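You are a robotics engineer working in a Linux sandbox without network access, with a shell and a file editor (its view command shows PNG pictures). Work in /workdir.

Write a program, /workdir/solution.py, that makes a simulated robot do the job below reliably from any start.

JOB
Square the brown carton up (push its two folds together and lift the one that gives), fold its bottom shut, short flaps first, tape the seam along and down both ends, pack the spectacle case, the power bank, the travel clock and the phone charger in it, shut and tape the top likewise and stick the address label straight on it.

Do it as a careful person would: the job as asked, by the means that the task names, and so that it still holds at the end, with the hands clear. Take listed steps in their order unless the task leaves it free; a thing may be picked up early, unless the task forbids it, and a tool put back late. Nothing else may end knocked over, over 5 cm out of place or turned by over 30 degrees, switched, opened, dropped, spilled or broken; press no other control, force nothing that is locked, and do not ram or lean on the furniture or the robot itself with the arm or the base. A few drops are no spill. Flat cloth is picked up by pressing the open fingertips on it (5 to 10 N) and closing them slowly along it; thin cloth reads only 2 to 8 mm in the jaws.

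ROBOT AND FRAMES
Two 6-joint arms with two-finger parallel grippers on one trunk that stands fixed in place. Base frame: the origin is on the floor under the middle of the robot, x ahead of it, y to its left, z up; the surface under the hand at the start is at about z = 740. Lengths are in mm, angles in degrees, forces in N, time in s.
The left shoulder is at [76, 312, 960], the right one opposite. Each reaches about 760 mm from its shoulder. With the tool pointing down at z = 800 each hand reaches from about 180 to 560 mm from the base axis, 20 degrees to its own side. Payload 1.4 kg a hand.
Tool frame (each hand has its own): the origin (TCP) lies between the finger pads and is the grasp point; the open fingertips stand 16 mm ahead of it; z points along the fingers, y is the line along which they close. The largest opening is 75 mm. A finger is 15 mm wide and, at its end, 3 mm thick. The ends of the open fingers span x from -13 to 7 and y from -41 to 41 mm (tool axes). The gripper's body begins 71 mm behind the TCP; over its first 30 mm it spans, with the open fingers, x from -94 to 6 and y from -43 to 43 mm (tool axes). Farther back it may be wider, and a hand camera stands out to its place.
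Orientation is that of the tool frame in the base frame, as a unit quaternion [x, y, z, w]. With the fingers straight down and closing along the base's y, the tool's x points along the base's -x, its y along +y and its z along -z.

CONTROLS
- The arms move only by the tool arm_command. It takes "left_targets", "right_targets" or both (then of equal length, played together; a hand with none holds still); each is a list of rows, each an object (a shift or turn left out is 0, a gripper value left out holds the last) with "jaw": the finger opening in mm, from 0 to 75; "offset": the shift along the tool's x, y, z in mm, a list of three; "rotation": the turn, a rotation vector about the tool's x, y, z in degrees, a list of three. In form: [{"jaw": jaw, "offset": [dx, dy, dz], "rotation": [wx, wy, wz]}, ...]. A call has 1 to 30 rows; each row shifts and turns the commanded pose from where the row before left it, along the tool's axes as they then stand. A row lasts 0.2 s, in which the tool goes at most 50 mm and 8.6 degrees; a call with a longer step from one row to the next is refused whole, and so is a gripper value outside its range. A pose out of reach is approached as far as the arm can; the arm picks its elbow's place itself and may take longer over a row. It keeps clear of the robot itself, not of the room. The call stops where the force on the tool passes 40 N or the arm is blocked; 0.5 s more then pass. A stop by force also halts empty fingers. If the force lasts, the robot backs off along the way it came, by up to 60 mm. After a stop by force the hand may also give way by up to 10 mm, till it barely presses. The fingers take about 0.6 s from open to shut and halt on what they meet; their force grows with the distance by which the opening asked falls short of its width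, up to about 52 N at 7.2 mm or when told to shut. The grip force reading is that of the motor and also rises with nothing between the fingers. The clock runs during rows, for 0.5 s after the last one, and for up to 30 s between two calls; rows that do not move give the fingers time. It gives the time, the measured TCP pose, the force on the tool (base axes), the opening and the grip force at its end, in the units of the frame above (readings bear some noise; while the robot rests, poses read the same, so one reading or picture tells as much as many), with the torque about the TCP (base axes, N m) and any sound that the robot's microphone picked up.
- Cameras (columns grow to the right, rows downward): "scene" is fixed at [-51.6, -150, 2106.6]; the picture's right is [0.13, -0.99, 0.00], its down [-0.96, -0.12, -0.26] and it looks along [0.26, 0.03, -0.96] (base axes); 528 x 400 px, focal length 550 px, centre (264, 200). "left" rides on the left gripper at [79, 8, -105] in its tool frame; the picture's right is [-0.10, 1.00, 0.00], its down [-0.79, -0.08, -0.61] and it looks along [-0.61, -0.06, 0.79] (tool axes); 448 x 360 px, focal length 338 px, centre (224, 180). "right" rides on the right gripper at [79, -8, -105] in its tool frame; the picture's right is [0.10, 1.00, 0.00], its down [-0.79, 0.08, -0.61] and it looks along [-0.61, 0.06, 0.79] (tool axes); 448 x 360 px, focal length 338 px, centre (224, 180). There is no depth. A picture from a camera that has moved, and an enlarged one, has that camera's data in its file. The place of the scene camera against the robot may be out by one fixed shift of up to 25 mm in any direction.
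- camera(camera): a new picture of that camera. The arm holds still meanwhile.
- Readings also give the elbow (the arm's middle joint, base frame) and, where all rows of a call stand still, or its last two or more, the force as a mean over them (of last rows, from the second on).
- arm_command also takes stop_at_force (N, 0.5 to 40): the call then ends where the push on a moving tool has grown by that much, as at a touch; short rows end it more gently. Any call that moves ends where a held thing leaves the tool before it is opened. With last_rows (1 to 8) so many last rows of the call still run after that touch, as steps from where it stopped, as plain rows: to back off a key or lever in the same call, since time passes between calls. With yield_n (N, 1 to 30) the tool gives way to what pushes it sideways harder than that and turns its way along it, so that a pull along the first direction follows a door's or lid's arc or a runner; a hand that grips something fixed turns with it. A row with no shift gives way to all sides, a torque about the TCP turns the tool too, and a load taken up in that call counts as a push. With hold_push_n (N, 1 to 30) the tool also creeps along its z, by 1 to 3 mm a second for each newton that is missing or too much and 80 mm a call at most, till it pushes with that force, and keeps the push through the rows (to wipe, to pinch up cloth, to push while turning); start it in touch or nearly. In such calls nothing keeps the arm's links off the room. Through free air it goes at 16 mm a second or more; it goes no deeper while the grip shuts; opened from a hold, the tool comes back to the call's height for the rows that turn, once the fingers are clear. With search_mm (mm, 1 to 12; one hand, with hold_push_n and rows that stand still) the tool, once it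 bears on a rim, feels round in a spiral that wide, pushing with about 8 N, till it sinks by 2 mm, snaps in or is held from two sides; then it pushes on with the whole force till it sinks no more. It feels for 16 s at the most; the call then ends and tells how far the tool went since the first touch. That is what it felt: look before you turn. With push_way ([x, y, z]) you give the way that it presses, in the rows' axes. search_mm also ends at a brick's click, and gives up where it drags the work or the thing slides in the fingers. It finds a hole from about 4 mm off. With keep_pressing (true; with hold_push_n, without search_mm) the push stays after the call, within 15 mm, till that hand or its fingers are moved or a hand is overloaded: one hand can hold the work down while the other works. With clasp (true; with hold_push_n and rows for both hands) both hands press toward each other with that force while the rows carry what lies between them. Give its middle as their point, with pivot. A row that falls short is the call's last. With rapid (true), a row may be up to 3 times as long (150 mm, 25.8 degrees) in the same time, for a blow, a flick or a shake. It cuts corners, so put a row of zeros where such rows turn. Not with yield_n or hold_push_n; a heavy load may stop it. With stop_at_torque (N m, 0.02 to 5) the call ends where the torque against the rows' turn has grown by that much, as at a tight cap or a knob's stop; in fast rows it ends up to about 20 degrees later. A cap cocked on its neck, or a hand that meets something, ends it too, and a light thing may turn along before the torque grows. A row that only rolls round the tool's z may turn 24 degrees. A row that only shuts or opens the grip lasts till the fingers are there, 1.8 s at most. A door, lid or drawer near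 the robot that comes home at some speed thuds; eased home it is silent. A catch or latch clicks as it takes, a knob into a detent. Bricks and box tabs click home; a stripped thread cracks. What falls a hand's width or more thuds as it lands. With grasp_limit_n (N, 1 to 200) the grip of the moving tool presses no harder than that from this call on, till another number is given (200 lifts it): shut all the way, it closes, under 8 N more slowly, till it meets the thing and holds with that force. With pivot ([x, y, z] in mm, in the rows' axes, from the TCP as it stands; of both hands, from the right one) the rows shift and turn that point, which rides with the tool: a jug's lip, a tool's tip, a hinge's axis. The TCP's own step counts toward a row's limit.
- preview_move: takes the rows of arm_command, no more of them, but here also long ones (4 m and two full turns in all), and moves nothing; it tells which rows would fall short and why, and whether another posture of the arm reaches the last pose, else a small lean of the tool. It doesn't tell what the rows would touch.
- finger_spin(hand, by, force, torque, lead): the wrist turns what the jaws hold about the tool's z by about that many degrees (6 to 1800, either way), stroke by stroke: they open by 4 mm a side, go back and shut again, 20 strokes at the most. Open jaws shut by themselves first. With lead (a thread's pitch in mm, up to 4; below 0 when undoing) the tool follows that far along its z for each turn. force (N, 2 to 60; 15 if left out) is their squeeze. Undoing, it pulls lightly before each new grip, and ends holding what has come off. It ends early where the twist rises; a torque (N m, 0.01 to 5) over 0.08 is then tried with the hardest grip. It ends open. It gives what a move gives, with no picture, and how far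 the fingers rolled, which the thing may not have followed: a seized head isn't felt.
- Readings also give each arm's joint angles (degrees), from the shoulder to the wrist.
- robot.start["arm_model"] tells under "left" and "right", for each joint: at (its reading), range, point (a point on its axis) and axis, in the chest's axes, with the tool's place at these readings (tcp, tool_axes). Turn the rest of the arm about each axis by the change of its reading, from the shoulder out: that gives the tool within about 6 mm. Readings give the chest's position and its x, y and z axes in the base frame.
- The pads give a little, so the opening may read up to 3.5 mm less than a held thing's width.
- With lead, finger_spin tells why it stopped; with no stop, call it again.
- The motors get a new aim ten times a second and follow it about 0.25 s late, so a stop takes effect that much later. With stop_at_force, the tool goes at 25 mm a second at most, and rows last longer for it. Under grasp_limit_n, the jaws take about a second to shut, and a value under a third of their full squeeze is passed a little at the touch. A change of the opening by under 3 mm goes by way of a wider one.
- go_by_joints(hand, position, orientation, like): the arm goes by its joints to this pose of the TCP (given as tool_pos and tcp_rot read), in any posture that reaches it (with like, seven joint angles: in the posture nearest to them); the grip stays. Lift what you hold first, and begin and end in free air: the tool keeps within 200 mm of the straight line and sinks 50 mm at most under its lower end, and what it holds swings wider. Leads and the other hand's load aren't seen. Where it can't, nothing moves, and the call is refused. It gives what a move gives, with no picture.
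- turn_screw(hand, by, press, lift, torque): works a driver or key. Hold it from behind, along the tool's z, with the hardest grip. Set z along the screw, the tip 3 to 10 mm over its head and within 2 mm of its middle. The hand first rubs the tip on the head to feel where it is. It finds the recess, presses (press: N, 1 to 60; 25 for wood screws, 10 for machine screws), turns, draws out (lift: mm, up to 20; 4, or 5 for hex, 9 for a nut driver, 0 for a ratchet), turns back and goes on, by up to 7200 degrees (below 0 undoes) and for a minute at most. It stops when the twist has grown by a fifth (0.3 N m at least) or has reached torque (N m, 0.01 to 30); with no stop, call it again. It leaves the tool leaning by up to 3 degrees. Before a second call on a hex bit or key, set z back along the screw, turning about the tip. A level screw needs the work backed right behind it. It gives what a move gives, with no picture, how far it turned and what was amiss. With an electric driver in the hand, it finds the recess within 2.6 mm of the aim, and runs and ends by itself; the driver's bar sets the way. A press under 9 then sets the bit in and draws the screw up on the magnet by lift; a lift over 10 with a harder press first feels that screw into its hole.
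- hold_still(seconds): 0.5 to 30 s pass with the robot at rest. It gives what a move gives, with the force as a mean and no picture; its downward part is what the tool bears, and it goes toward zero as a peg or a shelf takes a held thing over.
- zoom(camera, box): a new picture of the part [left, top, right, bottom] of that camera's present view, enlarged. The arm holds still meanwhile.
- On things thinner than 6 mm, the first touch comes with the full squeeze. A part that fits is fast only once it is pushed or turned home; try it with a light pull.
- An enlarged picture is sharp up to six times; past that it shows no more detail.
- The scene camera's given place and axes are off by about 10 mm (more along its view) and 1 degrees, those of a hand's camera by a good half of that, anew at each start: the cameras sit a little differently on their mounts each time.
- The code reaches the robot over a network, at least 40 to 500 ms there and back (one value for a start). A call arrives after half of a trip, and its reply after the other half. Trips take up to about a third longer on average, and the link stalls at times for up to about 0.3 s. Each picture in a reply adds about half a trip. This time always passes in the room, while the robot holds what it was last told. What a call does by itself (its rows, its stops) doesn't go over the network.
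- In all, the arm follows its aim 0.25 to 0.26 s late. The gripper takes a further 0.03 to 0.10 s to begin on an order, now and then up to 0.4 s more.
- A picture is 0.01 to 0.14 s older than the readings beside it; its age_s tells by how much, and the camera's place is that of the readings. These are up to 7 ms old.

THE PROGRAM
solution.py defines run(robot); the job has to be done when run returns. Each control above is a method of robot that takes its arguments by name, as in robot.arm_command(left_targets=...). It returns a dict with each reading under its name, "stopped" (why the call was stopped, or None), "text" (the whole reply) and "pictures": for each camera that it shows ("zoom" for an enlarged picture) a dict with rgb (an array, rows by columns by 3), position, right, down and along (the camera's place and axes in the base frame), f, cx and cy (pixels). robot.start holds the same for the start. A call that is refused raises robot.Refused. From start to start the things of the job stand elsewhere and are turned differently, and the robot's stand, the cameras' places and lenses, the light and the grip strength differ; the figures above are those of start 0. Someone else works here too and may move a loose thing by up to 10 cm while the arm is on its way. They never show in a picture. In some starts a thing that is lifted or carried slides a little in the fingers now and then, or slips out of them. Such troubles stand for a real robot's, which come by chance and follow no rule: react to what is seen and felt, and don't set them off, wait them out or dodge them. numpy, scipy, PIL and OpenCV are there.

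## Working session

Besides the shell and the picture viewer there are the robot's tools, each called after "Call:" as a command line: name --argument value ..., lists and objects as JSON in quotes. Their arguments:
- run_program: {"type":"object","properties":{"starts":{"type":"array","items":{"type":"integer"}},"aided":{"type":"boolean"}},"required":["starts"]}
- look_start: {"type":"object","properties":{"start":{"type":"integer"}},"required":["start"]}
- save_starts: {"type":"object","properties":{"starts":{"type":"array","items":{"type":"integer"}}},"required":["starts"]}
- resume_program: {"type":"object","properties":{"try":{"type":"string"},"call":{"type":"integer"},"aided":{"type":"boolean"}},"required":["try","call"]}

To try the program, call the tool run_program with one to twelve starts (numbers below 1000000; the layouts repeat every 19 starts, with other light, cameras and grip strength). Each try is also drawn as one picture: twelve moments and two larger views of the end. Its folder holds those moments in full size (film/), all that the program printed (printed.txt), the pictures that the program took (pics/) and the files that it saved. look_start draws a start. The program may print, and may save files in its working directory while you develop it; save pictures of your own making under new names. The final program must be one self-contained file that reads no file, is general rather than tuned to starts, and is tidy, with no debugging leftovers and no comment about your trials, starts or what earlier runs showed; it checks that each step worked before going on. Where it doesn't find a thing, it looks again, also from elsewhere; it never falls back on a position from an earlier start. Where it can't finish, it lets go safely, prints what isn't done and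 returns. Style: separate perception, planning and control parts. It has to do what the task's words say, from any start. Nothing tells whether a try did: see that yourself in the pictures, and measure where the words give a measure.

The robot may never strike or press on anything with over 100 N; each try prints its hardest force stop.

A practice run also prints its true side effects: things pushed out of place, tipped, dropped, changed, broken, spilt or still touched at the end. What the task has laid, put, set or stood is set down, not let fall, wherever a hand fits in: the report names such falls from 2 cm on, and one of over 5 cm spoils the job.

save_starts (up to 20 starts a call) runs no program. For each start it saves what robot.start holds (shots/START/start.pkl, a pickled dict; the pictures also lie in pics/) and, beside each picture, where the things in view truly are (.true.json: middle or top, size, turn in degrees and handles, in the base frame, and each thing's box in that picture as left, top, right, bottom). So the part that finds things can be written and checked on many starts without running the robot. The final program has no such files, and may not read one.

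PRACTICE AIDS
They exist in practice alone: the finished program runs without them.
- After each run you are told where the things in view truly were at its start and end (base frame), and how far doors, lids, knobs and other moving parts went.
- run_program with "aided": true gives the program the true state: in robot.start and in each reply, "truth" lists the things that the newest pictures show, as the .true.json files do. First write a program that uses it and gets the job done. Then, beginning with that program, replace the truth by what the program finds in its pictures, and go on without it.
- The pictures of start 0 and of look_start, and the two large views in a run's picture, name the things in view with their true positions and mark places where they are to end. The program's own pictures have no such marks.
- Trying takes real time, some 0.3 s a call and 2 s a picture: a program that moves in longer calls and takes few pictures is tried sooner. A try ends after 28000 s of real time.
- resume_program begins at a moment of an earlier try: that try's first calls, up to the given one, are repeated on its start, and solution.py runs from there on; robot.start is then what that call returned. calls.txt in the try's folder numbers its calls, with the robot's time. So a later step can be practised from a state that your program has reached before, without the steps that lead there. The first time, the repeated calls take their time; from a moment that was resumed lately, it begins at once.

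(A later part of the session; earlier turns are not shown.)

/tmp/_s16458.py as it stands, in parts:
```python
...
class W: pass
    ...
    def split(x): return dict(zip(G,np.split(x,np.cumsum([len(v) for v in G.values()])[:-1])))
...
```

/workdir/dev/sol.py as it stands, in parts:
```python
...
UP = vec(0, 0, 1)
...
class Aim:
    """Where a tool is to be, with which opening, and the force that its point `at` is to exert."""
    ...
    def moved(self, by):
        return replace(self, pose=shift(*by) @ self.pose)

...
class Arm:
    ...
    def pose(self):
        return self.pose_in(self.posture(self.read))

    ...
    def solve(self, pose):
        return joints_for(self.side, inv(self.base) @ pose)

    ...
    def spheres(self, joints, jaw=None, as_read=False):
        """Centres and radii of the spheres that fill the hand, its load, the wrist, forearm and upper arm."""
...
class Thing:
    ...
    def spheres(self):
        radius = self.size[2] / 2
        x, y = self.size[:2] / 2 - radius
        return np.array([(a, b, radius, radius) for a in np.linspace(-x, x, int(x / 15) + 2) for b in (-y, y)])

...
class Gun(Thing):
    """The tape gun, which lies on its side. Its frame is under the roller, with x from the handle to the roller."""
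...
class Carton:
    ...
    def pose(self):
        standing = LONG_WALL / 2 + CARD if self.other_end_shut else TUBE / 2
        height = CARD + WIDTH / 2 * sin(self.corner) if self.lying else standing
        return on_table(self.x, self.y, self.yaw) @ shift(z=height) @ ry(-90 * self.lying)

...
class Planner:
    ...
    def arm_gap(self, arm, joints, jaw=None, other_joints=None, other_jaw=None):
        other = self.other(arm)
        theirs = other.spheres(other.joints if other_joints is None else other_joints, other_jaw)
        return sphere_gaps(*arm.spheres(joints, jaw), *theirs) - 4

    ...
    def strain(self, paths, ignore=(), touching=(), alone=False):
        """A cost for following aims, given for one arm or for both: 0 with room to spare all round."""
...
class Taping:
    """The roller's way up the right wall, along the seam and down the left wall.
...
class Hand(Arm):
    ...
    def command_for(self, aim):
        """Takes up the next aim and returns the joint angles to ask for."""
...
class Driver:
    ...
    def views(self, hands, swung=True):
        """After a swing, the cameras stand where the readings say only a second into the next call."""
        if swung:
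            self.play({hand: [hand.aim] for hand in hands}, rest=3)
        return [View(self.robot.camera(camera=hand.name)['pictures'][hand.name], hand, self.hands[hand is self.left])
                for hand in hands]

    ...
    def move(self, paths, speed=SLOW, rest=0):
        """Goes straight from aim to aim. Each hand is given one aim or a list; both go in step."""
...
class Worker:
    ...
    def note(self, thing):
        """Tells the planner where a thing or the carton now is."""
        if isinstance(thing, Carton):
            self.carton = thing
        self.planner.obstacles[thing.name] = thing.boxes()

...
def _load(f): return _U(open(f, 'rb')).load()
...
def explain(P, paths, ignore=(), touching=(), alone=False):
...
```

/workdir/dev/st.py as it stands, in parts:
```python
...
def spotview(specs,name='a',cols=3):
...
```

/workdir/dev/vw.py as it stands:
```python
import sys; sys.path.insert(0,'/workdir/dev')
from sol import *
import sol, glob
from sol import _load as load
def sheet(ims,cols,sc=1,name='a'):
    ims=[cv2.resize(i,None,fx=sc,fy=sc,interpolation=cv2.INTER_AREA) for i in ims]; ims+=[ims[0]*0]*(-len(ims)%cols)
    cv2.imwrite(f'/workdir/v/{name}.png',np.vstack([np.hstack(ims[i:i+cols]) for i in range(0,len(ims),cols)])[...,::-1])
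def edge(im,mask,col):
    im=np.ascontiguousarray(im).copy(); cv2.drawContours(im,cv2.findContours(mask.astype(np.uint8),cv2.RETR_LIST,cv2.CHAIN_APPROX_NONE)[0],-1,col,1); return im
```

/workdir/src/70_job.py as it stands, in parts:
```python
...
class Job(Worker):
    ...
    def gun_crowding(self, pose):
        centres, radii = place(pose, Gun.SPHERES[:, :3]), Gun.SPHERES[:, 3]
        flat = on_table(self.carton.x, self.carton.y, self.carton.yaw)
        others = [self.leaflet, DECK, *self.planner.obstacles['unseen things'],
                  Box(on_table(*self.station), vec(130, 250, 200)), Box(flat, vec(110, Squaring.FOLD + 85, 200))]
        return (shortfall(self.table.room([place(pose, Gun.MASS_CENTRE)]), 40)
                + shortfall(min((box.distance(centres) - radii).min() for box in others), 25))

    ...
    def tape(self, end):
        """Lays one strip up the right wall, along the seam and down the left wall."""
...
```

```bash
cd /workdir && for r in runs/10[0145]_start*; do echo $r $(grep -h -E '^# [0-9]+ cal ' $r/log.txt | sed 's/size=.*yaw/yaw/; s/tilt.*//; s/{name=carton leaflet//' | cut -c1-170); done; sed -n 1,28p dev/harness.py; sed -n 60,140p dev/harness.py | cut -c1-220
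```

```text
runs/100_start2 # 48 cal 6764 0.36 [ 548.5 -188.1 881.2] [165.9 221.7 2. ] [-9.4 -0. 3.5] centre=[569.0, -210.0, 883.0] yaw=-90.0
runs/100_start3 # 49 cal 5231 0.33 [ 683. -243.5 880.2] [165.6 226.1 2. ] [-9.3 0.3 3.6] centre=[705.0, -270.0, 883.0] yaw=-92.0
runs/100_start4 # 52 cal 3022 0.49 [ 576.2 -200. 879.4] [164.3 208.7 2. ] [-9.3 -0.4 3.6] centre=[598.0, -236.0, 883.0] yaw=-87.0
runs/100_start5 # 49 cal 5425 0.41 [ 634.7 -232. 881.3] [166.4 201.9 2. ] [-9.3 0. 3.6] centre=[657.0, -279.0, 883.0] yaw=-90.0
runs/100_start6 # 50 cal 7579 0.29 [ 646.2 -191.9 881.3] [165.8 230.3 2. ] [-9.4 0. 3.5] centre=[669.0, -210.0, 883.0] yaw=-90.0
runs/100_start7 # 50 cal 4970 0.33 [ 545.5 -222.3 881.8] [166.8 208.9 2. ] [-9.3 0. 3.6] centre=[568.0, -260.0, 883.0] yaw=-90.0
runs/101_start10 # 52 cal 2773 0.57 [ 538.8 -260.5 880. ] [164.9 200.5 2. ] [-9.3 0.2 3.6] centre=[564.0, -310.0, 883.0] yaw=-91.0
runs/101_start11 # 47 cal 3168 0.36 [ 536.5 -217.7 880.8] [165.8 205. 2. ] [-9.3 -0.2 3.6] centre=[561.0, -260.0, 883.0] yaw=-88.0
runs/101_start13 # 50 cal 5403 0.67 [ 652.5 -217.4 879.2] [164.6 212.5 2. ] [-9.3 0. 3.7] centre=[668.0, -260.0, 883.0] yaw=-90.0
runs/101_start14 # 48 cal 2336 0.33 [ 538. -149.1 881.5] [166.4 231.6 2. ] [-9.3 -0.4 3.5] centre=[563.0, -166.0, 883.0] yaw=-87.0
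runs/101_start15 # 49 cal 4389 0.30 [ 546.3 -255.7 882.7] [167. 195.3 2. ] [-9.4 0. 3.4] centre=[568.0, -310.0, 883.0] yaw=-90.0
runs/101_start3 # 49 cal 5228 0.39 [ 683.1 -238.2 879.7] [165. 221.3 2. ] [-9.3 0.4 3.6] centre=[705.0, -270.0, 883.0] yaw=-92.0
runs/101_start8 # 49 cal 3187 0.62 [ 549.7 -169.1 879.8] [164.5 202.3 2. ] [-9.3 -0.1 3.6] centre=[569.0, -210.0, 883.0] yaw=-90.0
runs/101_start9 # 49 cal 3186 0.27 [ 549.1 -182.2 881.1] [166.1 224.2 2. ] [-9.3 -0. 3.6] centre=[569.0, -210.0, 883.0] yaw=-90.0
runs/104_start10 # 49 cal 2826 0.45 [ 539.7 -260. 879.7] [165.3 200.7 2. ] [-9.3 0.1 3.7] centre=[564.0, -310.0, 883.0] yaw=-91.0
runs/104_start13 # 48 cal 4844 0.33 [ 649.9 -223.9 880.1] [164.9 212.9 2. ] [-9.3 -0. 3.6] centre=[668.0, -260.0, 883.0] yaw=-90.0
runs/104_start8 # 48 cal 2810 0.30 [ 544.9 -181.4 882.6] [167.4 225.4 2. ] [-9.4 0. 3.5] centre=[569.0, -210.0, 883.0] yaw=-90.0
runs/105_start10 # 49 cal 2571 0.32 [ 543.4 -255.9 880.4] [166.1 196.1 2. ] [-9.3 0.1 3.7] centre=[564.0, -310.0, 883.0] yaw=-91.0
runs/105_start15 # 47 cal 4142 0.26 [ 545.5 -242.6 882.1] [166.7 182. 2. ] [-9.4 0. 3.5] centre=[568.0, -310.0, 883.0] yaw=-90.0
runs/105_start16 # 49 cal 5622 0.35 [ 540.3 -228.3 881.6] [166.5 207. 2. ] [-9.3 -0.1 3.5] centre=[568.0, -260.0, 883.0] yaw=-90.0
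runs/105_start17 # 48 cal 3912 0.25 [ 635.4 -218.8 877.8] [163.1 203.4 2. ] [-9.3 0. 3.7] centre=[662.0, -267.0, 883.0] yaw=-90.0
runs/105_start18 # 47 cal 5271 0.27 [ 534.8 -177. 880.1] [164.7 228.2 2. ] [-9.4 0.2 3.5] centre=[559.0, -191.0, 883.0] yaw=-91.0
runs/105_start2 # 46 cal 5805 0.29 [ 540.7 -196.3 879.7] [164.7 230. 2. ] [-9.3 -0.1 3.6] centre=[569.0, -210.0, 883.0] yaw=-90.0
runs/105_start3 # 49 cal 3686 0.35 [ 684.8 -238.7 879.6] [164.8 219.2 2. ] [-9.3 0.3 3.6] centre=[705.0, -270.0, 883.0] yaw=-92.0
runs/105_start8 # 48 cal 2860 0.25 [ 546.5 -186.4 880.4] [165.4 229.1 2. ] [-9.3 -0. 3.6] centre=[569.0, -210.0, 883.0] yaw=-90.0

# ---- development harness (not part of the final file) ----
import os, pickle, time, sys, traceback, hashlib, json, io
np.set_printoptions(precision=1, suppress=True, linewidth=200)
cv2.setNumThreads(1)
CFG = __CFG__
class _H: n = 0; truth = {}; log = None; last = None; t0 = time.time(); k = 0
def _f(a): return '%.1f' % a if isinstance(a, (float, np.floating)) else '{' + ' '.join(f'{k}={_f(v)}' for k, v in a.items()) + '}' if isinstance(a, dict) else str(a)
def leads(tracks, batch, reply):
    m = re.search(r'in row (\d+)', reply['stopped'] or ''); row = batch[int(m[1]) - 1 if m else -1]; o = []
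    for h in tracks:
        d = apart(h.tool(row[h][0]), h.tool(h.read))
        if d[0] > 95 or m: o += ['lead', h.name[0], '%.0f/%.0f' % d, np.round(row[h][0] - h.read).astype(int)]
    return o
def dbg(*a, echo=False):
    if not a: return
    print('#', _H.n, *map(_f, a), file=_H.log, flush=True)
    if echo: print('<%d %s>' % (_H.n, str(a[1])[:60]), end=' ')
class _P(pickle.Pickler):
    def persistent_id(s, o):
        if isinstance(o, _Spy): return '@robot'
        if callable(o) and 'patch.<locals>' in getattr(o, '__qualname__', ''): return '@robot'
        if isinstance(o, type) and globals().get(o.__name__) is o and o.__module__ == __name__: return o.__name__
class _U(pickle.Unpickler):
    def persistent_load(s, k): return getattr(_H, 'spy', None) if k == '@robot' else globals()[k]
def _dump(o, f):
    with open(f, 'wb') as g: _P(g).dump(o)
def _load(f): return _U(open(f, 'rb')).load()
            if name not in ('camera', 'zoom', 'preview_move'): print(_H.n, name[:3], ' '.join(f"{h[0]}{np.round(r[h+'_tool_pos']).astype(int).tolist()} w{r[h+'_width']:.0f}".replace(', ', ',') for h in ('left', 'right') 
            return r
        return call
def run(robot):
    _H.log = open('log.txt', 'w'); _H.spy = spy = _Spy(robot); first = 0
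    if robot.start['clock'] > 0:
        f = CFG.get('state') or f'/workdir/states/{_key(robot.start)}.pkl'
        job, first, _H.n, _H.truth = _load(f); spy._see(robot.start); job.driver._take(robot.start); first = CFG.get('first', first)
    else: job = Job(spy)
    if 'patch' in globals(): patch(job)
    for k, (name, step) in list(enumerate(job.steps()))[first:CFG.get('stop')]:
        dbg('STEP', k, name)
        try: job.attempt(step, CFG.get('tries', 3))
        except Exception as e:
            dbg(traceback.format_exc()); print('FAIL', k, name, _H.n, repr(e)[:200]); break
        job.driver.wait(0.5)
        _dump((job, k + 1, _H.n, _H.truth), f'/workdir/states/{_key(_H.last)}.pkl'); _dump((job, k + 1, _H.n, _H.truth), f'state_{k + 1}.pkl')
        print(f'{k + 1}@{_H.n}', end=' '); dbg('DONE', k, 'clock', _H.last['clock'], 'real', time.time() - _H.t0, 'cpu', time.process_time())
    print('real', round(time.time() - _H.t0), 'cpu', round(time.process_time()))
def explain(P, paths, ignore=(), touching=(), alone=False):
    o = []; J = {}; W = {}
    for arm, aims in paths.items():
        J[arm] = q = arm.solve(np.array([a.pose for a in aims])); W[arm] = w = max(arm.width if a.jaw is None else a.jaw for a in aims)
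        l = q + arm.effort_for(q, [a.force for a in aims], aims[0].at) / STIFFNESS
        for tag, z in (('', q), ('*', l)):
            m = np.minimum(z - arm.offsets - JOINT_RANGE[0], JOINT_RANGE[1] - z + arm.offsets); i, j = np.unravel_index(m.argmin(), m.shape)
            if m.min() < 5 and (not tag or np.abs(l - q)[i].max() > 1): o.append(f'{arm.name[0]}{i}{tag}J{j + 1}={z[i, j]:.0f}')
        for n in P.obstacles:
            if n in ignore: continue
            g = P.room_gap(arm, l if n == 'robot' else q, w, set(P.obstacles) - {n}, touching)
            if g.min() < 7:
                c, r = arm.spheres(q[g.argmin()], w); s = np.abs(np.min([b.distance(c) - r for b in P.obstacles[n]], 0) - g.min()).argmin()
                o.append(f'{arm.name[0]}{g.argmin()}s{s}:{n[-7:]}={g.min():.0f}')
    if not alone:
        a = next(iter(paths)); b = P.other(a); g = P.arm_gap(a, J[a], W[a], J.get(b), W.get(b))
        if g.min() < 8: o.append(f'arms{g.argmin()}={g.min():.0f}')
    C = {a: a.commands_for(J[a], a.effort_for(J[a], [m.force for m in paths[a]], paths[a][0].at)) for a in paths}
    for a in paths:
        c, r = a.spheres(C[a], W[a], as_read=True)
        for k, b in enumerate(ROBOT_BODY):
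            g = b.distance(c[..., :-3, :]) - r[:-3]; i, j = np.unravel_index(g.argmin(), g.shape)
            if g.min() < 16: o.append(f'G{k}{a.name[0]}{i}s{j - len(r)}={g.min():.0f}')
    if len(C) == 2:
        g = sphere_gaps(*[x for a in C for x in a.spheres(C[a], W[a], as_read=True)])
        if g.min() < 12: o.append(f'Garms{g.argmin()}={g.min():.0f}')
    return ' '.join(o)
class _C(float): pass
_best = Planner.best
def _best2(P, paths_for, settings, penalty=None, **k):
    ch, c = _best(P, paths_for, settings, penalty, **k); c = _C(c); c.why = explain(P, paths_for(**ch), **k) + (' pen%.1f' % penalty(**ch) if penalty else ''); return ch, c
Planner.best = _best2
_f0 = _f
def _f(a): return '%.1f %s' % (a, a.why) if isinstance(a, _C) else _f0(a)
def snap(job, name):
    job.driver.wait(0.5); _dump((job, 0, _H.n, _H.truth), f'/workdir/states/{name}.pkl'); print(name, '@', _H.n)
def zoom_at(job, camera, point, half, name):
    p = job.driver.robot.camera(camera=camera)['pictures'][camera]; d = np.array(point) - p['position']; z = d @ p['along']
    u, v, h = p['cx'] + p['f'] * (d @ p['right']) / z, p['cy'] + p['f'] * (d @ p['down']) / z, p['f'] * half / z
    H, W = np.shape(p['rgb'])[:2]; box = [int(max(u - h, 0)), int(max(v - .8 * h, 0)), int(min(u + h, W)), int(min(v + .8 * h, H))]
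    cv2.imwrite(f'z_{name}.png', np.array(job.driver.robot.zoom(camera=camera, box=box)['pictures']['zoom']['rgb'], np.uint8)[..., ::-1])
_route = Planner.route
def _route2(P, arm, goal, jaw=None, ignore=()):
    try: return _route(P, arm, goal, jaw, ignore)
    except Setback as e: raise Setback(f"{e} [from: {explain(P, {arm: [Aim(arm.pose, jaw)]}, ignore)}] [to: {explain(P, {arm: [Aim(arm.tool(goal), jaw)]}, ignore)}]")
Planner.route = _route2
```

```bash
cd /workdir && grep -n "def find_leaflet" -A22 src/*.py | cut -d- -f3- | cut -c1-200; sed -n 38,60p dev/harness.py | cut -c1-260; ls runs/105_start18 | grep -v k_0; cat dev/py; sed -n '/^class Arm/,$p' src/20_robot.py
```

```text
src/40_views.py:159:def find_leaflet(points, tolerance, rng):
    """The printed board that stands behind the work, as a box through the feature points on it."""
    points = points[(points[:, 2] > TABLE + 20) & (points[:, 2] < TABLE + 400) & (points[:, 0] > 300)]
    if np.sum(points[:, 2] > TABLE + 95) < 100:
        return None
    design = np.column_stack([np.ones(len(points)), points[:, 1:]])
    trials = [np.linalg.lstsq(design[rows], points[rows, 0], rcond=None)[0]
              for rows in rng.integers(len(points), size=(200, 3))]
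    on = max((np.abs(design @ plane - points[:, 0]) < tolerance for plane in trials), key=np.sum)
    plane = np.linalg.lstsq(design[on], points[on, 0], rcond=None)[0]
    pose = facing(points[on].mean(axis=0), vec(-1, *plane[1:]), (0, 0, 1))
    low, high = np.percentile(place(inv(pose), points[on & (points[:, 2] > TABLE + 95)]), (0.2, 99.8), axis=0)
    low[0] = (TABLE - pose[2, 3]) / pose[2, 0]
    return Box(pose @ shift(*(low + high)[:2] / 2), vec(*(high - low)[:2] / 2 + (15, 45), 2))


    return ' '.join(sorted(o))
def vs_truth(th, pose):
    t = T(th.name) or T('red ' + th.name)
    if pose is None: return 'none'
    p = place(pose, (-141.5, 51, 0) if 'gun' in th.name else (0, 0, 0))[:2]; o = '%.0f,%.0f/%.0f' % (*p, heading(pose))
    return o + (' err %.1f,%.1f/%.1f' % (*(p - t['centre'][:2]), wrap(heading(pose) - t['yaw'] - 90 * ('gun' not in th.name), th.symmetry)) if t else '')
def carton_vs_truth(c):
    o = '%.0f,%.0f/%.1f c%.1f f%s' % (c.x, c.y, c.yaw, c.corner, np.round(c.flaps).astype(int)); t = T('brown carton')
    if not t: return o
    e = min((c.wall(k)[0][:3, 3] - t['centre'] for k in (0, 1)), key=norm)
    return o + ' err %s | %s' % (e, tr())
class _Spy:
    def __init__(s, r): s._r = r; s.start = r.start; s.Refused = r.Refused; s._see(r.start)
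    def _see(s, r):
        for t in r.get('truth') or []: _H.truth[t['name'].replace('brown carton ', '')] = dict(t, n=_H.n)
        if 'left_tool_pos' in r: _H.last = r
    def __getattr__(s, name):
        def call(**kw):
            try: r = getattr(s._r, name)(**kw)
            except s.Refused as e: dbg('REFUSED', name, e); raise
            _H.n += 1; s._see(r)
            ex = ' | '.join(l for l in r['text'].split('\n') if not l.startswith(('left_', 'right_', 'chest', 'clock', 'left joints', 'right joints', 'stops so far')))
            if name not in ('camera', 'zoom', 'preview_move'): print(_H.n, name[:3], ' '.join(f"{h[0]}{np.round(r[h+'_tool_pos']).astype(int).tolist()} w{r[h+'_width']:.0f}".replace(', ', ',') for h in ('left', 'right') if h + '_targets' in kw or kw.get('hand'
calls.txt
film
film.png
log.txt
pics
printed.txt
solution.py
state_1.pkl
state_2.pkl
state_3.pkl
state_4.pkl
state_5.pkl
state_6.pkl
state_7.pkl
state_8.pkl
#!/bin/bash
# py < script : runs a script with the development helpers
cd /workdir; (echo "import sys; sys.path.insert(0,'/workdir/dev'); from st import *"; cat) > /tmp/_s$$.py; python3 /tmp/_s$$.py "$@"
class Arm:
    """One arm: its calibration and its present state.

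    Unless called `read`, joint angles are those at which a faultless arm on `base` would hold the tool where it is.
    """

    def __init__(self, name, side):
        self.name, self.side = name, side
        self.offsets = np.zeros(6)      # true joint angles less their readings
        self.base = np.eye(4)           # the shift by which the robot itself makes up for these offsets
        self.mount = np.eye(4)          # the hand camera in the tool frame, as the robot gives it
        self.mount_error = np.eye(4)    # the true camera against that
        self.table_tint = np.zeros(3)   # the colour in which that camera sees the table
        self.load = Load()
        self.read = np.zeros(6)
        self.command = np.zeros(6)      # the joint angles last asked of the motors
        self.effort = np.zeros(6)       # torques asked for beyond the arm's own weight
        self.width = OPEN

    def posture(self, read):
        """What the tool's pose depends on besides the calibration: the bent links' angles and the shift rates."""
        return read + sag(self.side, read, self.effort), shift_rates(self.side, read)

    def pose_in(self, posture):
        bent, rates = posture
        return link_frames(self.side, bent + self.offsets + rates @ self.base[:3, 3])[-1]

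    @property
    def pose(self):
        return self.pose_in(self.posture(self.read))

    @property
    def joints(self):
        return self.solve(self.pose)

    @property
    def camera(self):
        return self.mount @ self.mount_error

    def mount_in(self, picture):
        """The camera's mount by a picture's data, which also makes up for the rounding of the joint readings."""
        return inv(link_frames(self.side, self.read)[-1]) @ facing(picture['position'], picture['along'], picture['right'])

    @property
    def tip(self):
        return place(self.pose, TIP)

    def tool(self, joints):
        return self.base @ link_frames(self.side, joints)[-1]

    def solve(self, pose):
        return joints_for(self.side, inv(self.base) @ pose)

    def margin(self, joints):
        """Degrees left to the nearest joint limit."""
        read = joints - self.offsets
        return np.minimum(read - JOINT_RANGE[0], JOINT_RANGE[1] - read).min(axis=-1)

    def levers(self, joints, point):
        frames = link_frames(self.side, joints)
        return levers(self.side, frames, (frames[-1] @ vec(*point, 1))[..., :3])

    def effort_for(self, joints, force, at):
        """The torques that bear the load and exert a force at a point of the tool."""
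        pushing = np.einsum('...ij,...j->...i', self.levers(joints, at), np.asarray(force, float))
        return pushing + self.levers(joints, self.load.centre)[..., 2] * self.load.weight

    def commands_for(self, joints, effort):
        """What to ask of the soft joints for them to stand at these angles and exert these torques."""
        return joints - self.offsets - sag(self.side, joints, effort) + effort / STIFFNESS

    def spheres(self, joints, jaw=None, as_read=False):
        """Centres and radii of the spheres that fill the hand, its load, the wrist, forearm and upper arm."""
        frames = link_frames(self.side, joints)
        hand = np.vstack([hand_spheres(self.side, self.width if jaw is None else jaw), self.load.spheres])
        parts = ((frames[6], hand), (frames[3], WRIST_SPHERES), (frames[2], FOREARM_SPHERES),
                 (frames[1], UPPER_ARM_SPHERES))
        centres = [own[:, :3] @ np.swapaxes(frame[..., :3, :3], -1, -2) + frame[..., None, :3, 3]
                   for frame, own in parts]
        return (np.concatenate(centres, axis=-2) + (0 if as_read else self.base[:3, 3]),
                np.concatenate([own[:, 3] for _, own in parts]))
```

```bash
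cd /workdir && cat dev/st.py | cut -c1-200; cat > dev/kin.py <<'EOF'
# kinematic stand-in for a saved job
def kinematic(job, sol, show=True):
    import numpy as np
    from dataclasses import replace
    d=job.driver; want=[0]
    sol.dbg=(lambda *a,**k: a and print(*map(sol._f,a))) if show else (lambda *a,**k:0); sol.keep=lambda *a:0
    def play(tracks,rest=0):
        for aims in zip(*tracks.values()):
            for h,a in zip(tracks,aims):
                h.command=h.command_for(a); h.read=h.command-h.lag-h.trim-h.effort/sol.STIFFNESS
                if a.jaw is not None: h.width=h.jaw=a.jaw
            if hasattr(job,'watch'): job.watch()
    d.play=play; d.get_in_step=lambda h:0; d.wait=lambda s:0; d.views=lambda h,**k:[None]; d.settle=lambda *a,**k:0
    def grip(h,o): h.width=o or want[0]; h.aim=replace(h.aim,jaw=None); want[0]=0; return h.width
    d.grip=grip
    def spot(th,*a,**k): want[0]=(th.width-1.5)*(th is not job.feeder); job.note(th); return True
    job.spot=spot
    def roll(aims,*a,**k): d.move({job.right:aims}); d.sounds[:]=['snap']
    job.roll=roll
    sol.find_carton=lambda e,*a,**k:(e,1); sol.taped_share=sol.seen_share=lambda *a:1; sol.find_thing=lambda t,*a,**k:(t.pose,1)
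    sol.carton_vs_truth=lambda c:''; sol.tr=lambda *a:''
EOF
dev/py <<'EOF'
from kin import kinematic
job=sol._load('runs/105_start18/state_8.pkl')[0]
P=job.planner; r=job.right
aims=[Aim(job.gun.pose @ Taping.GRIP, Gun.JAW).moved(up * UP) for up in (0, 70)]
print(P.strain({r:aims},(job.gun.name,),('table',),alone=True), job.gun_crowding(job.gun.pose), sol.explain(P,{r:aims},(job.gun.name,),('table',),True), r.solve(aims[0].pose), r.offsets)
kinematic(job,sol)
o=job.stand_aside; n=[0]
def sa(*h):
    n[0]+=1
    if n[0]==2:
        def w():
            l=job.left; c,ra=l.spheres(l.command,as_read=True); c2,rb=r.spheres(r.command,as_read=True); g=cdist(c,c2)-ra[:,None]-rb; i,j=np.unravel_index(g.argmin(),g.shape)
            print(l.pose[:3,3].round(), 'gap %.0f guard %.0f'%(P.arm_gap(l,l.joints),g.min()), i-len(ra), j-len(rb))
        w(); job.watch=w
    o(*h)
    if n[0]==2: del job.watch
job.stand_aside=sa
job.tape('bottom')
EOF
```

```text
import sys; sys.path.insert(0,'/workdir/dev')
from vw import *
def state(run,k):
    job,first,n,truth=sol._load(f'/workdir/runs/{run}/state_{k}.pkl'); sol._H.truth=truth; sol._H.log=sys.stdout; return job
def views_of(run,limit=999):
    st=int(run.split('start')[1]); fs=sorted(f for f in glob.glob(f'/workdir/runs/{run}/pics/*.json') if 'true' not in f and 'scene' not in f)
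    class R: pass
    r=R(); r.start=pickle.load(open(f'/workdir/shots/{st}/start.pkl','rb')); job=Job(r); V=[]
    for f in fs[2:2+limit]:
        j=json.load(open(f)); h=job.left if 'left' in f else job.right
        p=dict(j,rgb=cv2.imread(f[:-4]+'png')[...,::-1]); h.read=joints_for(h.side,facing(p['position'],p['along'],p['right'])@inv(h.mount))
        V.append(View(p,h,job.planner.other(h))); V[-1].file=f; V[-1].age=j.get('age_s')
    return job,V
def spotview(specs,name='a',cols=3):
    ims=[]
    for run,k in specs:
        (thing,views,behind,pose),truth=sol._load(f'/workdir/runs/{run}/k_{k:04d}_spot.pkl')
        for v in views[:1]:
            s=Silhouette(v,thing.colours,behind)
            im=v.rgb.copy()
            im[s.mask & grown(~s.mask,1)]=(0,255,0)
            im[s.hidden & grown(~s.hidden,1)]=(255,0,255)
            if pose is not None:
                c=v.covered(thing.solids(pose)); im[c & grown(~c,1)]=(255,255,0)
            ims.append(im)
    while len(ims)%cols: ims.append(ims[0]*0)
    cv2.imwrite(f'/workdir/v/{name}.png',np.vstack([np.hstack(ims[i:i+cols]) for i in range(0,len(ims),cols)])[...,::-1])
12.307063971181812 0.0 r0s31: things=-0 [-55.6  47.8  88.6  43.5  86.   90.5] [-0.1 -0.6 -0.6 -0.3 -0.   1.9]
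gun shift {tilt=-2.8 roll=0.2 last_roll=0.4 x=11.3 y=20.8 turned=12.6} 0.3  pen0.0
grasp [ 0. -0.  0.]
set down [ 0. -0. -0.] 22.5
tumble {middle=-20.0 skew=0.0 short_by=0.0 x=0.0 z=0.0 turning_x=0.0 yaw=0.0} 0.9  pen0.9
span 230.8 [-0.  0. -0.] [ 0. -0. -0.] 
turned 230.8 [-0.  0. -0.] [ 0. -0. -0.] 
down 230.8 [-0.  0. -0.] [ 0. -0. -0.] 
carton 1.00 
hold {tilt=42.0} 0.0 
hold [-0.  0. -0.] 
hold [-0.  0. -0.] 
hold [-0.  0. -0.] 
hold [-0.  0. -0.] 
carton 1.00 
taping {tilt=3.1 last_lean=83.8 drift=4.5 x=-56.0 y=7.2 yaw=-70.3 pitch=-29.3 roll=28.3} 0.2 
grasp [ 0. -0. -0.]
end [-0. -0. -0.] ['snap']
[ 335. -110.  968.] gap 12 guard 5 -18 -14
[356. -77. 981.] gap 21 guard 14 -18 -14
[374. -42. 993.] gap 33 guard 24 -18 -13
[ 388.   -6. 1004.] gap 50 guard 41 -18 -12
[ 398.   30. 1014.] gap 41 guard 35 -45 -28
[ 404.   66. 1023.] gap 26 guard 13 -45 -28
[ 406.  102. 1031.] gap 28 guard 13 -46 -28
[ 405.  136. 1039.] gap 34 guard 19 -46 -27
[ 401.  170. 1045.] gap 52 guard 40 -46 -27
[ 394.  202. 1050.] gap 72 guard 57 -18 -15
[ 383.  232. 1055.] gap 77 guard 61 -18 -15
[ 370.  260. 1058.] gap 78 guard 70 -18 -15
[ 355.  286. 1061.] gap 78 guard 73 -46 -49
[ 338.  309. 1062.] gap 79 guard 78 -46 -49
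[ 319.  337. 1047.] gap 79 guard 79 -46 -49
[ 295.  361. 1033.] gap 81 guard 83 -42 -15
[ 270.  380. 1020.] gap 82 guard 87 -26 -15
parted [-0. -0. -0.] ['snap']
set down [ 0. -0. -0.] 22.5
carton 1.00 
taped 1.00
```

```bash
cd /workdir && dev/g 105 2 'taping|roll|SETBACK' 170 | sed -n '9,16p'; dev/seg 105 2 549 555 200 | sed 's/bbf.*c4/c4/; s/fbf.*!!/!!/; s/fbf.*//'; echo; dev/g 105 3 'taping|roll|SETBACK|gun' 150 | sed -n '5,32p';  grep -rh -m2 -i "would fall\|fall short\|no row" runs/0[0-6]*/printed.txt | head -5 | cut -c1-400
```

```text
# 527 taping {tilt=4.4 last_lean=81.1 drift=6.6 x=-55.6 y=-2.9 yaw=-69.5 pitch=-28.9 roll=18.4} 0.4 
# 546 roll [-2.2 -120.9 -1.4] [-2.3 4.5 0.6] rr bbf:90 btf:90 carton 477,-117,792 y-89 t90 fbf:90 ftf:90 ltf:90 lw:90 rtf:90?
# 547 roll [-1.8 -105.1 15.7] [-1.7 -0.7 -2.3] bbf:90 btf:90 carton 477,-117,792 y-89 t90 fbf:90 ftf:90 ltf:90 lw:90 rtf:90?
# 548 roll [-1.6 20.4 8.6] [-1.5 -4.6 -3.4] rrr bbf:90 btf:90 carton 477,-117,792 y-89 t90 fbf:90 ftf:90 ltf:90 lw:90 rtf:90?
# 551 roll [3.5 88. 6.9] [-0.8 -3.4 -5.1] rrrr bbf:90? btf:90 carton 477,-117,792 y-89 t90 fbf:90? ftf:90 ltf:90 lw:90 rtf:90
# 552 roll [7.3 125.6 -4.3] [-1. -0.8 11.7] bbf:90? btf:90 carton 477,-117,792 y-89 t90 fbf:90 ftf:90 ltf:90 lw:90 rtf:90?
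# 555 roll [-6.6 103.8 3.1] [-12.9 -21.8 41.1] r bbf:90 btf:90 carton 477,-117,792 y-89 t90 fbf:90? ftf:90 ltf:90 lw:90 rtf:90
# 555 SETBACK the roller left its way | <lambda>:2568 tape:2364 lay_strip:2390 roll:2347
549 arm l[393,-4,898] w36 c477,-117,792 y-89 t90 
550 arm l[277,387,1021] w36 c477,-117,792 y-89 t90 
551 arm r[399,103,1010] w22 c477,-117,792 y-89 t90 !! heard: rip, rip, rip, rip
# 551 roll [ 3.5 88.   6.9] [-0.8 -3.4 -5.1] rrrr c477,-117,792 y-89 t90 
552 arm r[398,199,909] w22 c477,-117,792 y-89 t90 
# 552 roll [  7.3 125.6  -4.3] [-1.  -0.8 11.7]  c477,-117,792 y-89 t90 
553 arm l[338,-127,902] w0 c477,-117,792 y-89 t90 
554 arm l[336,-124,864] w0 c477,-117,792 y-89 t90 
555 arm r[401,181,886] w22 c477,-117,792 y-89 t90 !! heard: rip
# 555 roll [ -6.6 103.8   3.1] [-12.9 -21.8  41.1] r c477,-117,792 y-89 t90 
# 555 SETBACK the roller left its way | <lambda>:2568 tape:2364 lay_strip:2390 roll:2347

# 262 gun shift {tilt=-7.2 roll=-7.8 last_roll=-0.1 x=-15.5 y=43.0 turned=8.0} 2.5 pen0.0
# 265 spot tape gun 1.1 440,-704/15 err -2.1,5.0/-1.3
# 273 spot tape gun 1.0 440,-705/15 err -1.8,4.2/-1.3
# 300 taping {tilt=4.0 last_lean=82.0 drift=5.0 x=-55.0 y=10.0 yaw=-68.0 pitch=-30.0 roll=25.0} 0.0 
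# 304 spot tape gun 1.1 438,-661/23 err -0.9,1.2/-2.6
# 310 spot tape gun 0.9 440,-660/24 err 0.9,1.9/-2.3
# 319 roll [-1.7 -120.8 -2.8] [-1.9 4.5 -0.8] r bbf:91 carton 343,-126,866 y-88 t90 fbf:91 lw:90
# 320 roll [-3.9 -101.6 14.6] [-4. 2.7 -3.4] bbf:91 carton 343,-126,866 y-88 t90 fbf:91 lw:90
# 322 roll [3.1 17.7 12.6] [3.3 -7.2 0.6] rsr bbf:91 carton 343,-126,866 y-88 t90 fbf:91 lw:90
# 322 SETBACK the tape did not run on | <lambda>:2568 tape:2364 lay_strip:2383 roll:2349
# 351 taping {tilt=4.0 last_lean=82.0 drift=5.0 x=-55.0 y=10.0 yaw=-68.0 pitch=-30.0 roll=25.0} 0.1 
# 355 spot tape gun 1.1 437,-665/23 err -2.1,-0.4/-2.4
# 359 spot tape gun 0.8 436,-666/23 err -2.7,-1.2/-2.4
# 368 roll [-1.4 -121.9 -2.8] [-1.5 3.5 -0.8] rr bbf:91 carton 343,-127,866 y-88 t90 fbf:91 lw:90
# 369 roll [-1.7 -104.4 16.8] [-1.7 -0. -1.2] bbf:91 carton 343,-127,866 y-88 t90 fbf:91 lw:90
# 370 roll [-57.4 -99.3 -68.8] [-54. -125.8 -80.8] r bbf:91 carton 341,-125,866 y-89 t90 fbf:91 lw:90
# 370 SETBACK the roller left its way | <lambda>:2568 tape:2364 lay_strip:2383 roll:2347
# 399 taping {tilt=4.0 last_lean=82.0 drift=5.0 x=-55.0 y=10.0 yaw=-68.0 pitch=-30.0 roll=25.0} 0.0 
# 403 spot tape gun 1.1 445,-668/22 err -0.4,1.2/-2.3
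# 412 spot tape gun 0.9 447,-668/22 err 1.7,1.2/-1.6
# 419 roll [-2. -121.3 -5.3] [-2. 4.1 -3.3] rr bbf:91 btf:3 carton 339,-120,866 y-90 t90 fbf:91 lw:90
# 420 roll [-0.8 -103.4 16.3] [-0.8 1. -1.7] bbf:91 btf:3 carton 339,-120,866 y-90 t90 fbf:91 lw:90
# 421 roll [5.5 29.5 16. ] [5.5 4.4 4. ] rrr bbf:91 btf:3 carton 339,-120,866 y-90 t90 fbf:91 lw:90
# 424 roll [1.9 85.5 10.7] [-1.4 -5.8 -1.3] rrr bbf:91 carton 337,-120,866 y-90 t90 fbf:91 lw:90
# 425 roll [5.2 127.6 -17. ] [-1.6 1.2 -1. ] r bbf:91 carton 337,-120,866 y-90 t90 fbf:91 lw:90
# 428 roll [0.7 125.1 -40.2] [-4.3 -0.3 -2.2] rr bbf:91 carton 338,-122,866 y-91 t90 fbf:91 lw:90
# 734 taping {tilt=4.0 last_lean=82.0 drift=5.0 x=-55.0 y=10.0 yaw=-68.0 pitch=-30.0 roll=25.0} 0.1 
# 738 spot tape gun 1.0 444,-672/22 err -2.3,0.4/-2.1
right hand would fall short: row 2 (row 2: joint 2 at its end (1 is at the shoulder); short by 47.0 mm and 0.0 degrees; no clear posture reaches the last pose from here)
```

```bash
cd /workdir && dev/seg 105 3 310 323 220 | sed 's/bbf.*c3/c3/; s/fbf.*!!/!!/; s/fbf.*//'; echo; dev/seg 105 3 359 376 220 | sed 's/bbf.*c3/c3/; s/fbf.*!!/!!/; s/fbf.*//'; sed -n '368,372p' runs/105_start3/calls.txt | cut -c1-200; ls runs/105_start3/film; grep -B3 -A3 "would fall" -h runs/0[0-6]*/printed.txt | head -12 | cut -c1-250
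```

```text
# 310 spot tape gun 0.9 440,-660/24 err 0.9,1.9/-2.3
311 arm r[398,-716,770] w22 c342,-126,866 y-88 t90 
312 arm r[397,-713,839] w22 c342,-126,866 y-88 t90 
313 arm r[423,-452,1028] w22 c343,-126,866 y-88 t90 
314 arm r[422,-394,1031] w22 c343,-126,866 y-88 t90 
315 arm r[421,-400,1027] w22 c343,-126,866 y-88 t90 
316 arm r[420,-398,1031] w22 c343,-126,866 y-88 t90 
317 arm r[420,-398,1028] w22 c343,-126,866 y-88 t90 
318 arm r[420,-378,1038] w22 c343,-126,866 y-88 t90 !! heard: rip
319 arm r[421,-380,1072] w22 c343,-126,866 y-88 t90 
# 319 roll [  -1.7 -120.8   -2.8] [-1.9  4.5 -0.8] r c343,-126,866 y-88 t90 
320 arm r[418,-292,1134] w22 c343,-126,866 y-88 t90 
# 320 roll [  -3.9 -101.6   14.6] [-4.   2.7 -3.4]  c343,-126,866 y-88 t90 
321 arm r[418,-297,1137] w22 c343,-126,866 y-88 t90 
322 arm r[418,-173,1127] w22 c343,-126,866 y-88 t90 !! heard: rip, snap, rip
# 322 roll [ 3.1 17.7 12.6] [ 3.3 -7.2  0.6] rsr c343,-126,866 y-88 t90 
# 322 SETBACK the tape did not run on | <lambda>:2568 tape:2364 lay_strip:2383 roll:2349
323 arm r[418,-171,1126] w22 c343,-126,866 y-88 t90 

# 359 spot tape gun 0.8 436,-666/23 err -2.7,-1.2/-2.4
360 arm r[391,-724,770] w22 c342,-127,866 y-88 t90 
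361 arm r[391,-721,836] w22 c342,-127,866 y-88 t90 
362 arm r[424,-454,1027] w22 c342,-127,866 y-88 t90 
363 arm r[422,-396,1030] w22 c342,-127,866 y-88 t90 
364 arm r[421,-400,1028] w22 c342,-127,866 y-88 t90 
365 arm r[422,-399,1031] w22 c342,-127,866 y-88 t90 
366 arm r[422,-397,1031] w22 c343,-127,866 y-88 t90 
367 arm r[420,-381,1037] w22 c343,-127,866 y-88 t90 !! heard: rip
368 arm r[422,-383,1072] w22 c343,-127,866 y-88 t90 !! heard: rip
# 368 roll [  -1.4 -121.9   -2.8] [-1.5  3.5 -0.8] rr c343,-127,866 y-88 t90 
369 arm r[418,-296,1136] w22 c343,-127,866 y-88 t90 
# 369 roll [  -1.7 -104.4   16.8] [-1.7 -0.  -1.2]  c343,-127,866 y-88 t90 
370 arm r[406,-229,1048] w23 c341,-125,866 y-89 t90 !! heard: rip
# 370 roll [-57.4 -99.3 -68.8] [ -54.  -125.8  -80.8] r c341,-125,866 y-89 t90 
# 370 SETBACK the roller left its way | <lambda>:2568 tape:2364 lay_strip:2383 roll:2347
371 arm r[406,-229,1048] w23 c341,-125,866 y-89 t90 
372 arm l[404,-27,937] w36 r[406,-238,1041] w22 c340,-122,866 y-89 t90 !! heard: snap
373 arm l[401,-30,1000] w36 c340,-121,866 y-90 t90 
374 arm r[405,-288,1080] w22 c340,-119,866 y-90 t90 
375 arm l[264,375,1021] w36 c340,-119,866 y-90 t90 
376 arm r[437,-668,892] w22 c340,-119,866 y-90 t90 
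368 791.3 s arm_command
369 794.5 s arm_command
370 799.3 s arm_command
371 800.3 s arm_command
372 802.7 s arm_command
00_0s.png
01_51s.png
02_99s.png
03_169s.png
04_269s.png
05_427s.png
06_698s.png
07_867s.png
08_1081s.png
09_1341s.png
10_1654s.png
11_1996s.png
[-79.2, -540.6, 1064.1] [-1.8, -3.0, 2.6] 13.6
[-80.4, -543.2, 1054.3] [-2.3, -2.5, 4.2] 14.6
dict_keys(['stopped', 'text', 'clock', 'left_tool_pos', 'left_tcp_rot', 'left_force', 'left_moment', 'left_width', 'left_grip_force', 'left_joint angles', 'left_elbow', 'right_tool_pos', 'right_tcp_rot', 'right_force', 'right_moment', 'right_width', 
right hand would fall short: row 2 (row 2: joint 2 at its end (1 is at the shoulder); short by 47.0 mm and 0.0 degrees; no clear posture reaches the last pose from here)
ik [-30.9  64.9  26.8 119.3 107.1 -26.1]
it found no way there; nothing moved
ik [-37.4  31.4  92.   56.6  90.  -37.4]
```

```bash
cd /workdir && dev/g 105 3 'label|SETBACK|held|taken' 170 | tail -18; dev/py <<'EOF'
import glob
ks=sorted(int(f.split('k_')[1][:4]) for f in glob.glob('runs/105_start3/k_0[78]*_spot.pkl'))
ks=[k for k in ks if 783<k<846]; print(ks)
spotview([('105_start3',k) for k in ks[:6]])
for k in ks[:6]:
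    (thing,views,behind,pose),truth=sol._load(f'runs/105_start3/k_{k:04d}_spot.pkl'); print(views[0].pose[:3,3])
EOF
```

```text
# 787 spot address label 0.0 none
# 790 spot address label 0.0 none
# 793 spot address label 0.0 none
# 793 SETBACK the left camera has no place to look from | take_label:2500 inspect:1824 look:1782 look_posture:1098
# 802 spot address label 0.0 none
# 805 spot address label 0.0 none
# 808 spot address label 0.0 none
# 811 spot address label 0.0 none
# 835 spot address label 0.8 677,42/-3 err -5.8,0.7/1.6
# 835 label -1 {pitch=28.6 skew=-5.4 roll=-3.8 y=-0.1} 1.4 pen0.2
# 835 label 1 {pitch=25.6 skew=9.9 roll=4.5 y=-2.6} 53.7 l7J6=-116 pen49.2
# 842 taken label 575,43,876 y-93 t41
# 845 held 0.00
# 845 spot address label 0.0 none
# 851 laid [0.3 -0. 0.1] label 391,-122,854 y-179 t2 carton 495,-122,792 y-88 t90
# 856 left [-0.1 -1.2 -2.1] label 391,-119,845 y-179 t0 carton 495,-122,792 y-88 t90
# 864 pressed label 391,-119,845 y-179 t0 carton 495,-122,792 y-88 t90
# 893 label 1.18 (array([-25.4, 5.9, -106.1]), (-0.8770565616860873))
[787, 790, 793, 802, 805, 808, 811, 835, 845]
[ 250.5 -120.8 1126.3]
[ 174.2  -71.3 1090.5]
[ 226.7 -253.9 1000.5]
[ 252.1 -114.8 1021.6]
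[530.  129.2 966.6]
[ 306.4  -38.9 1109.1]
```

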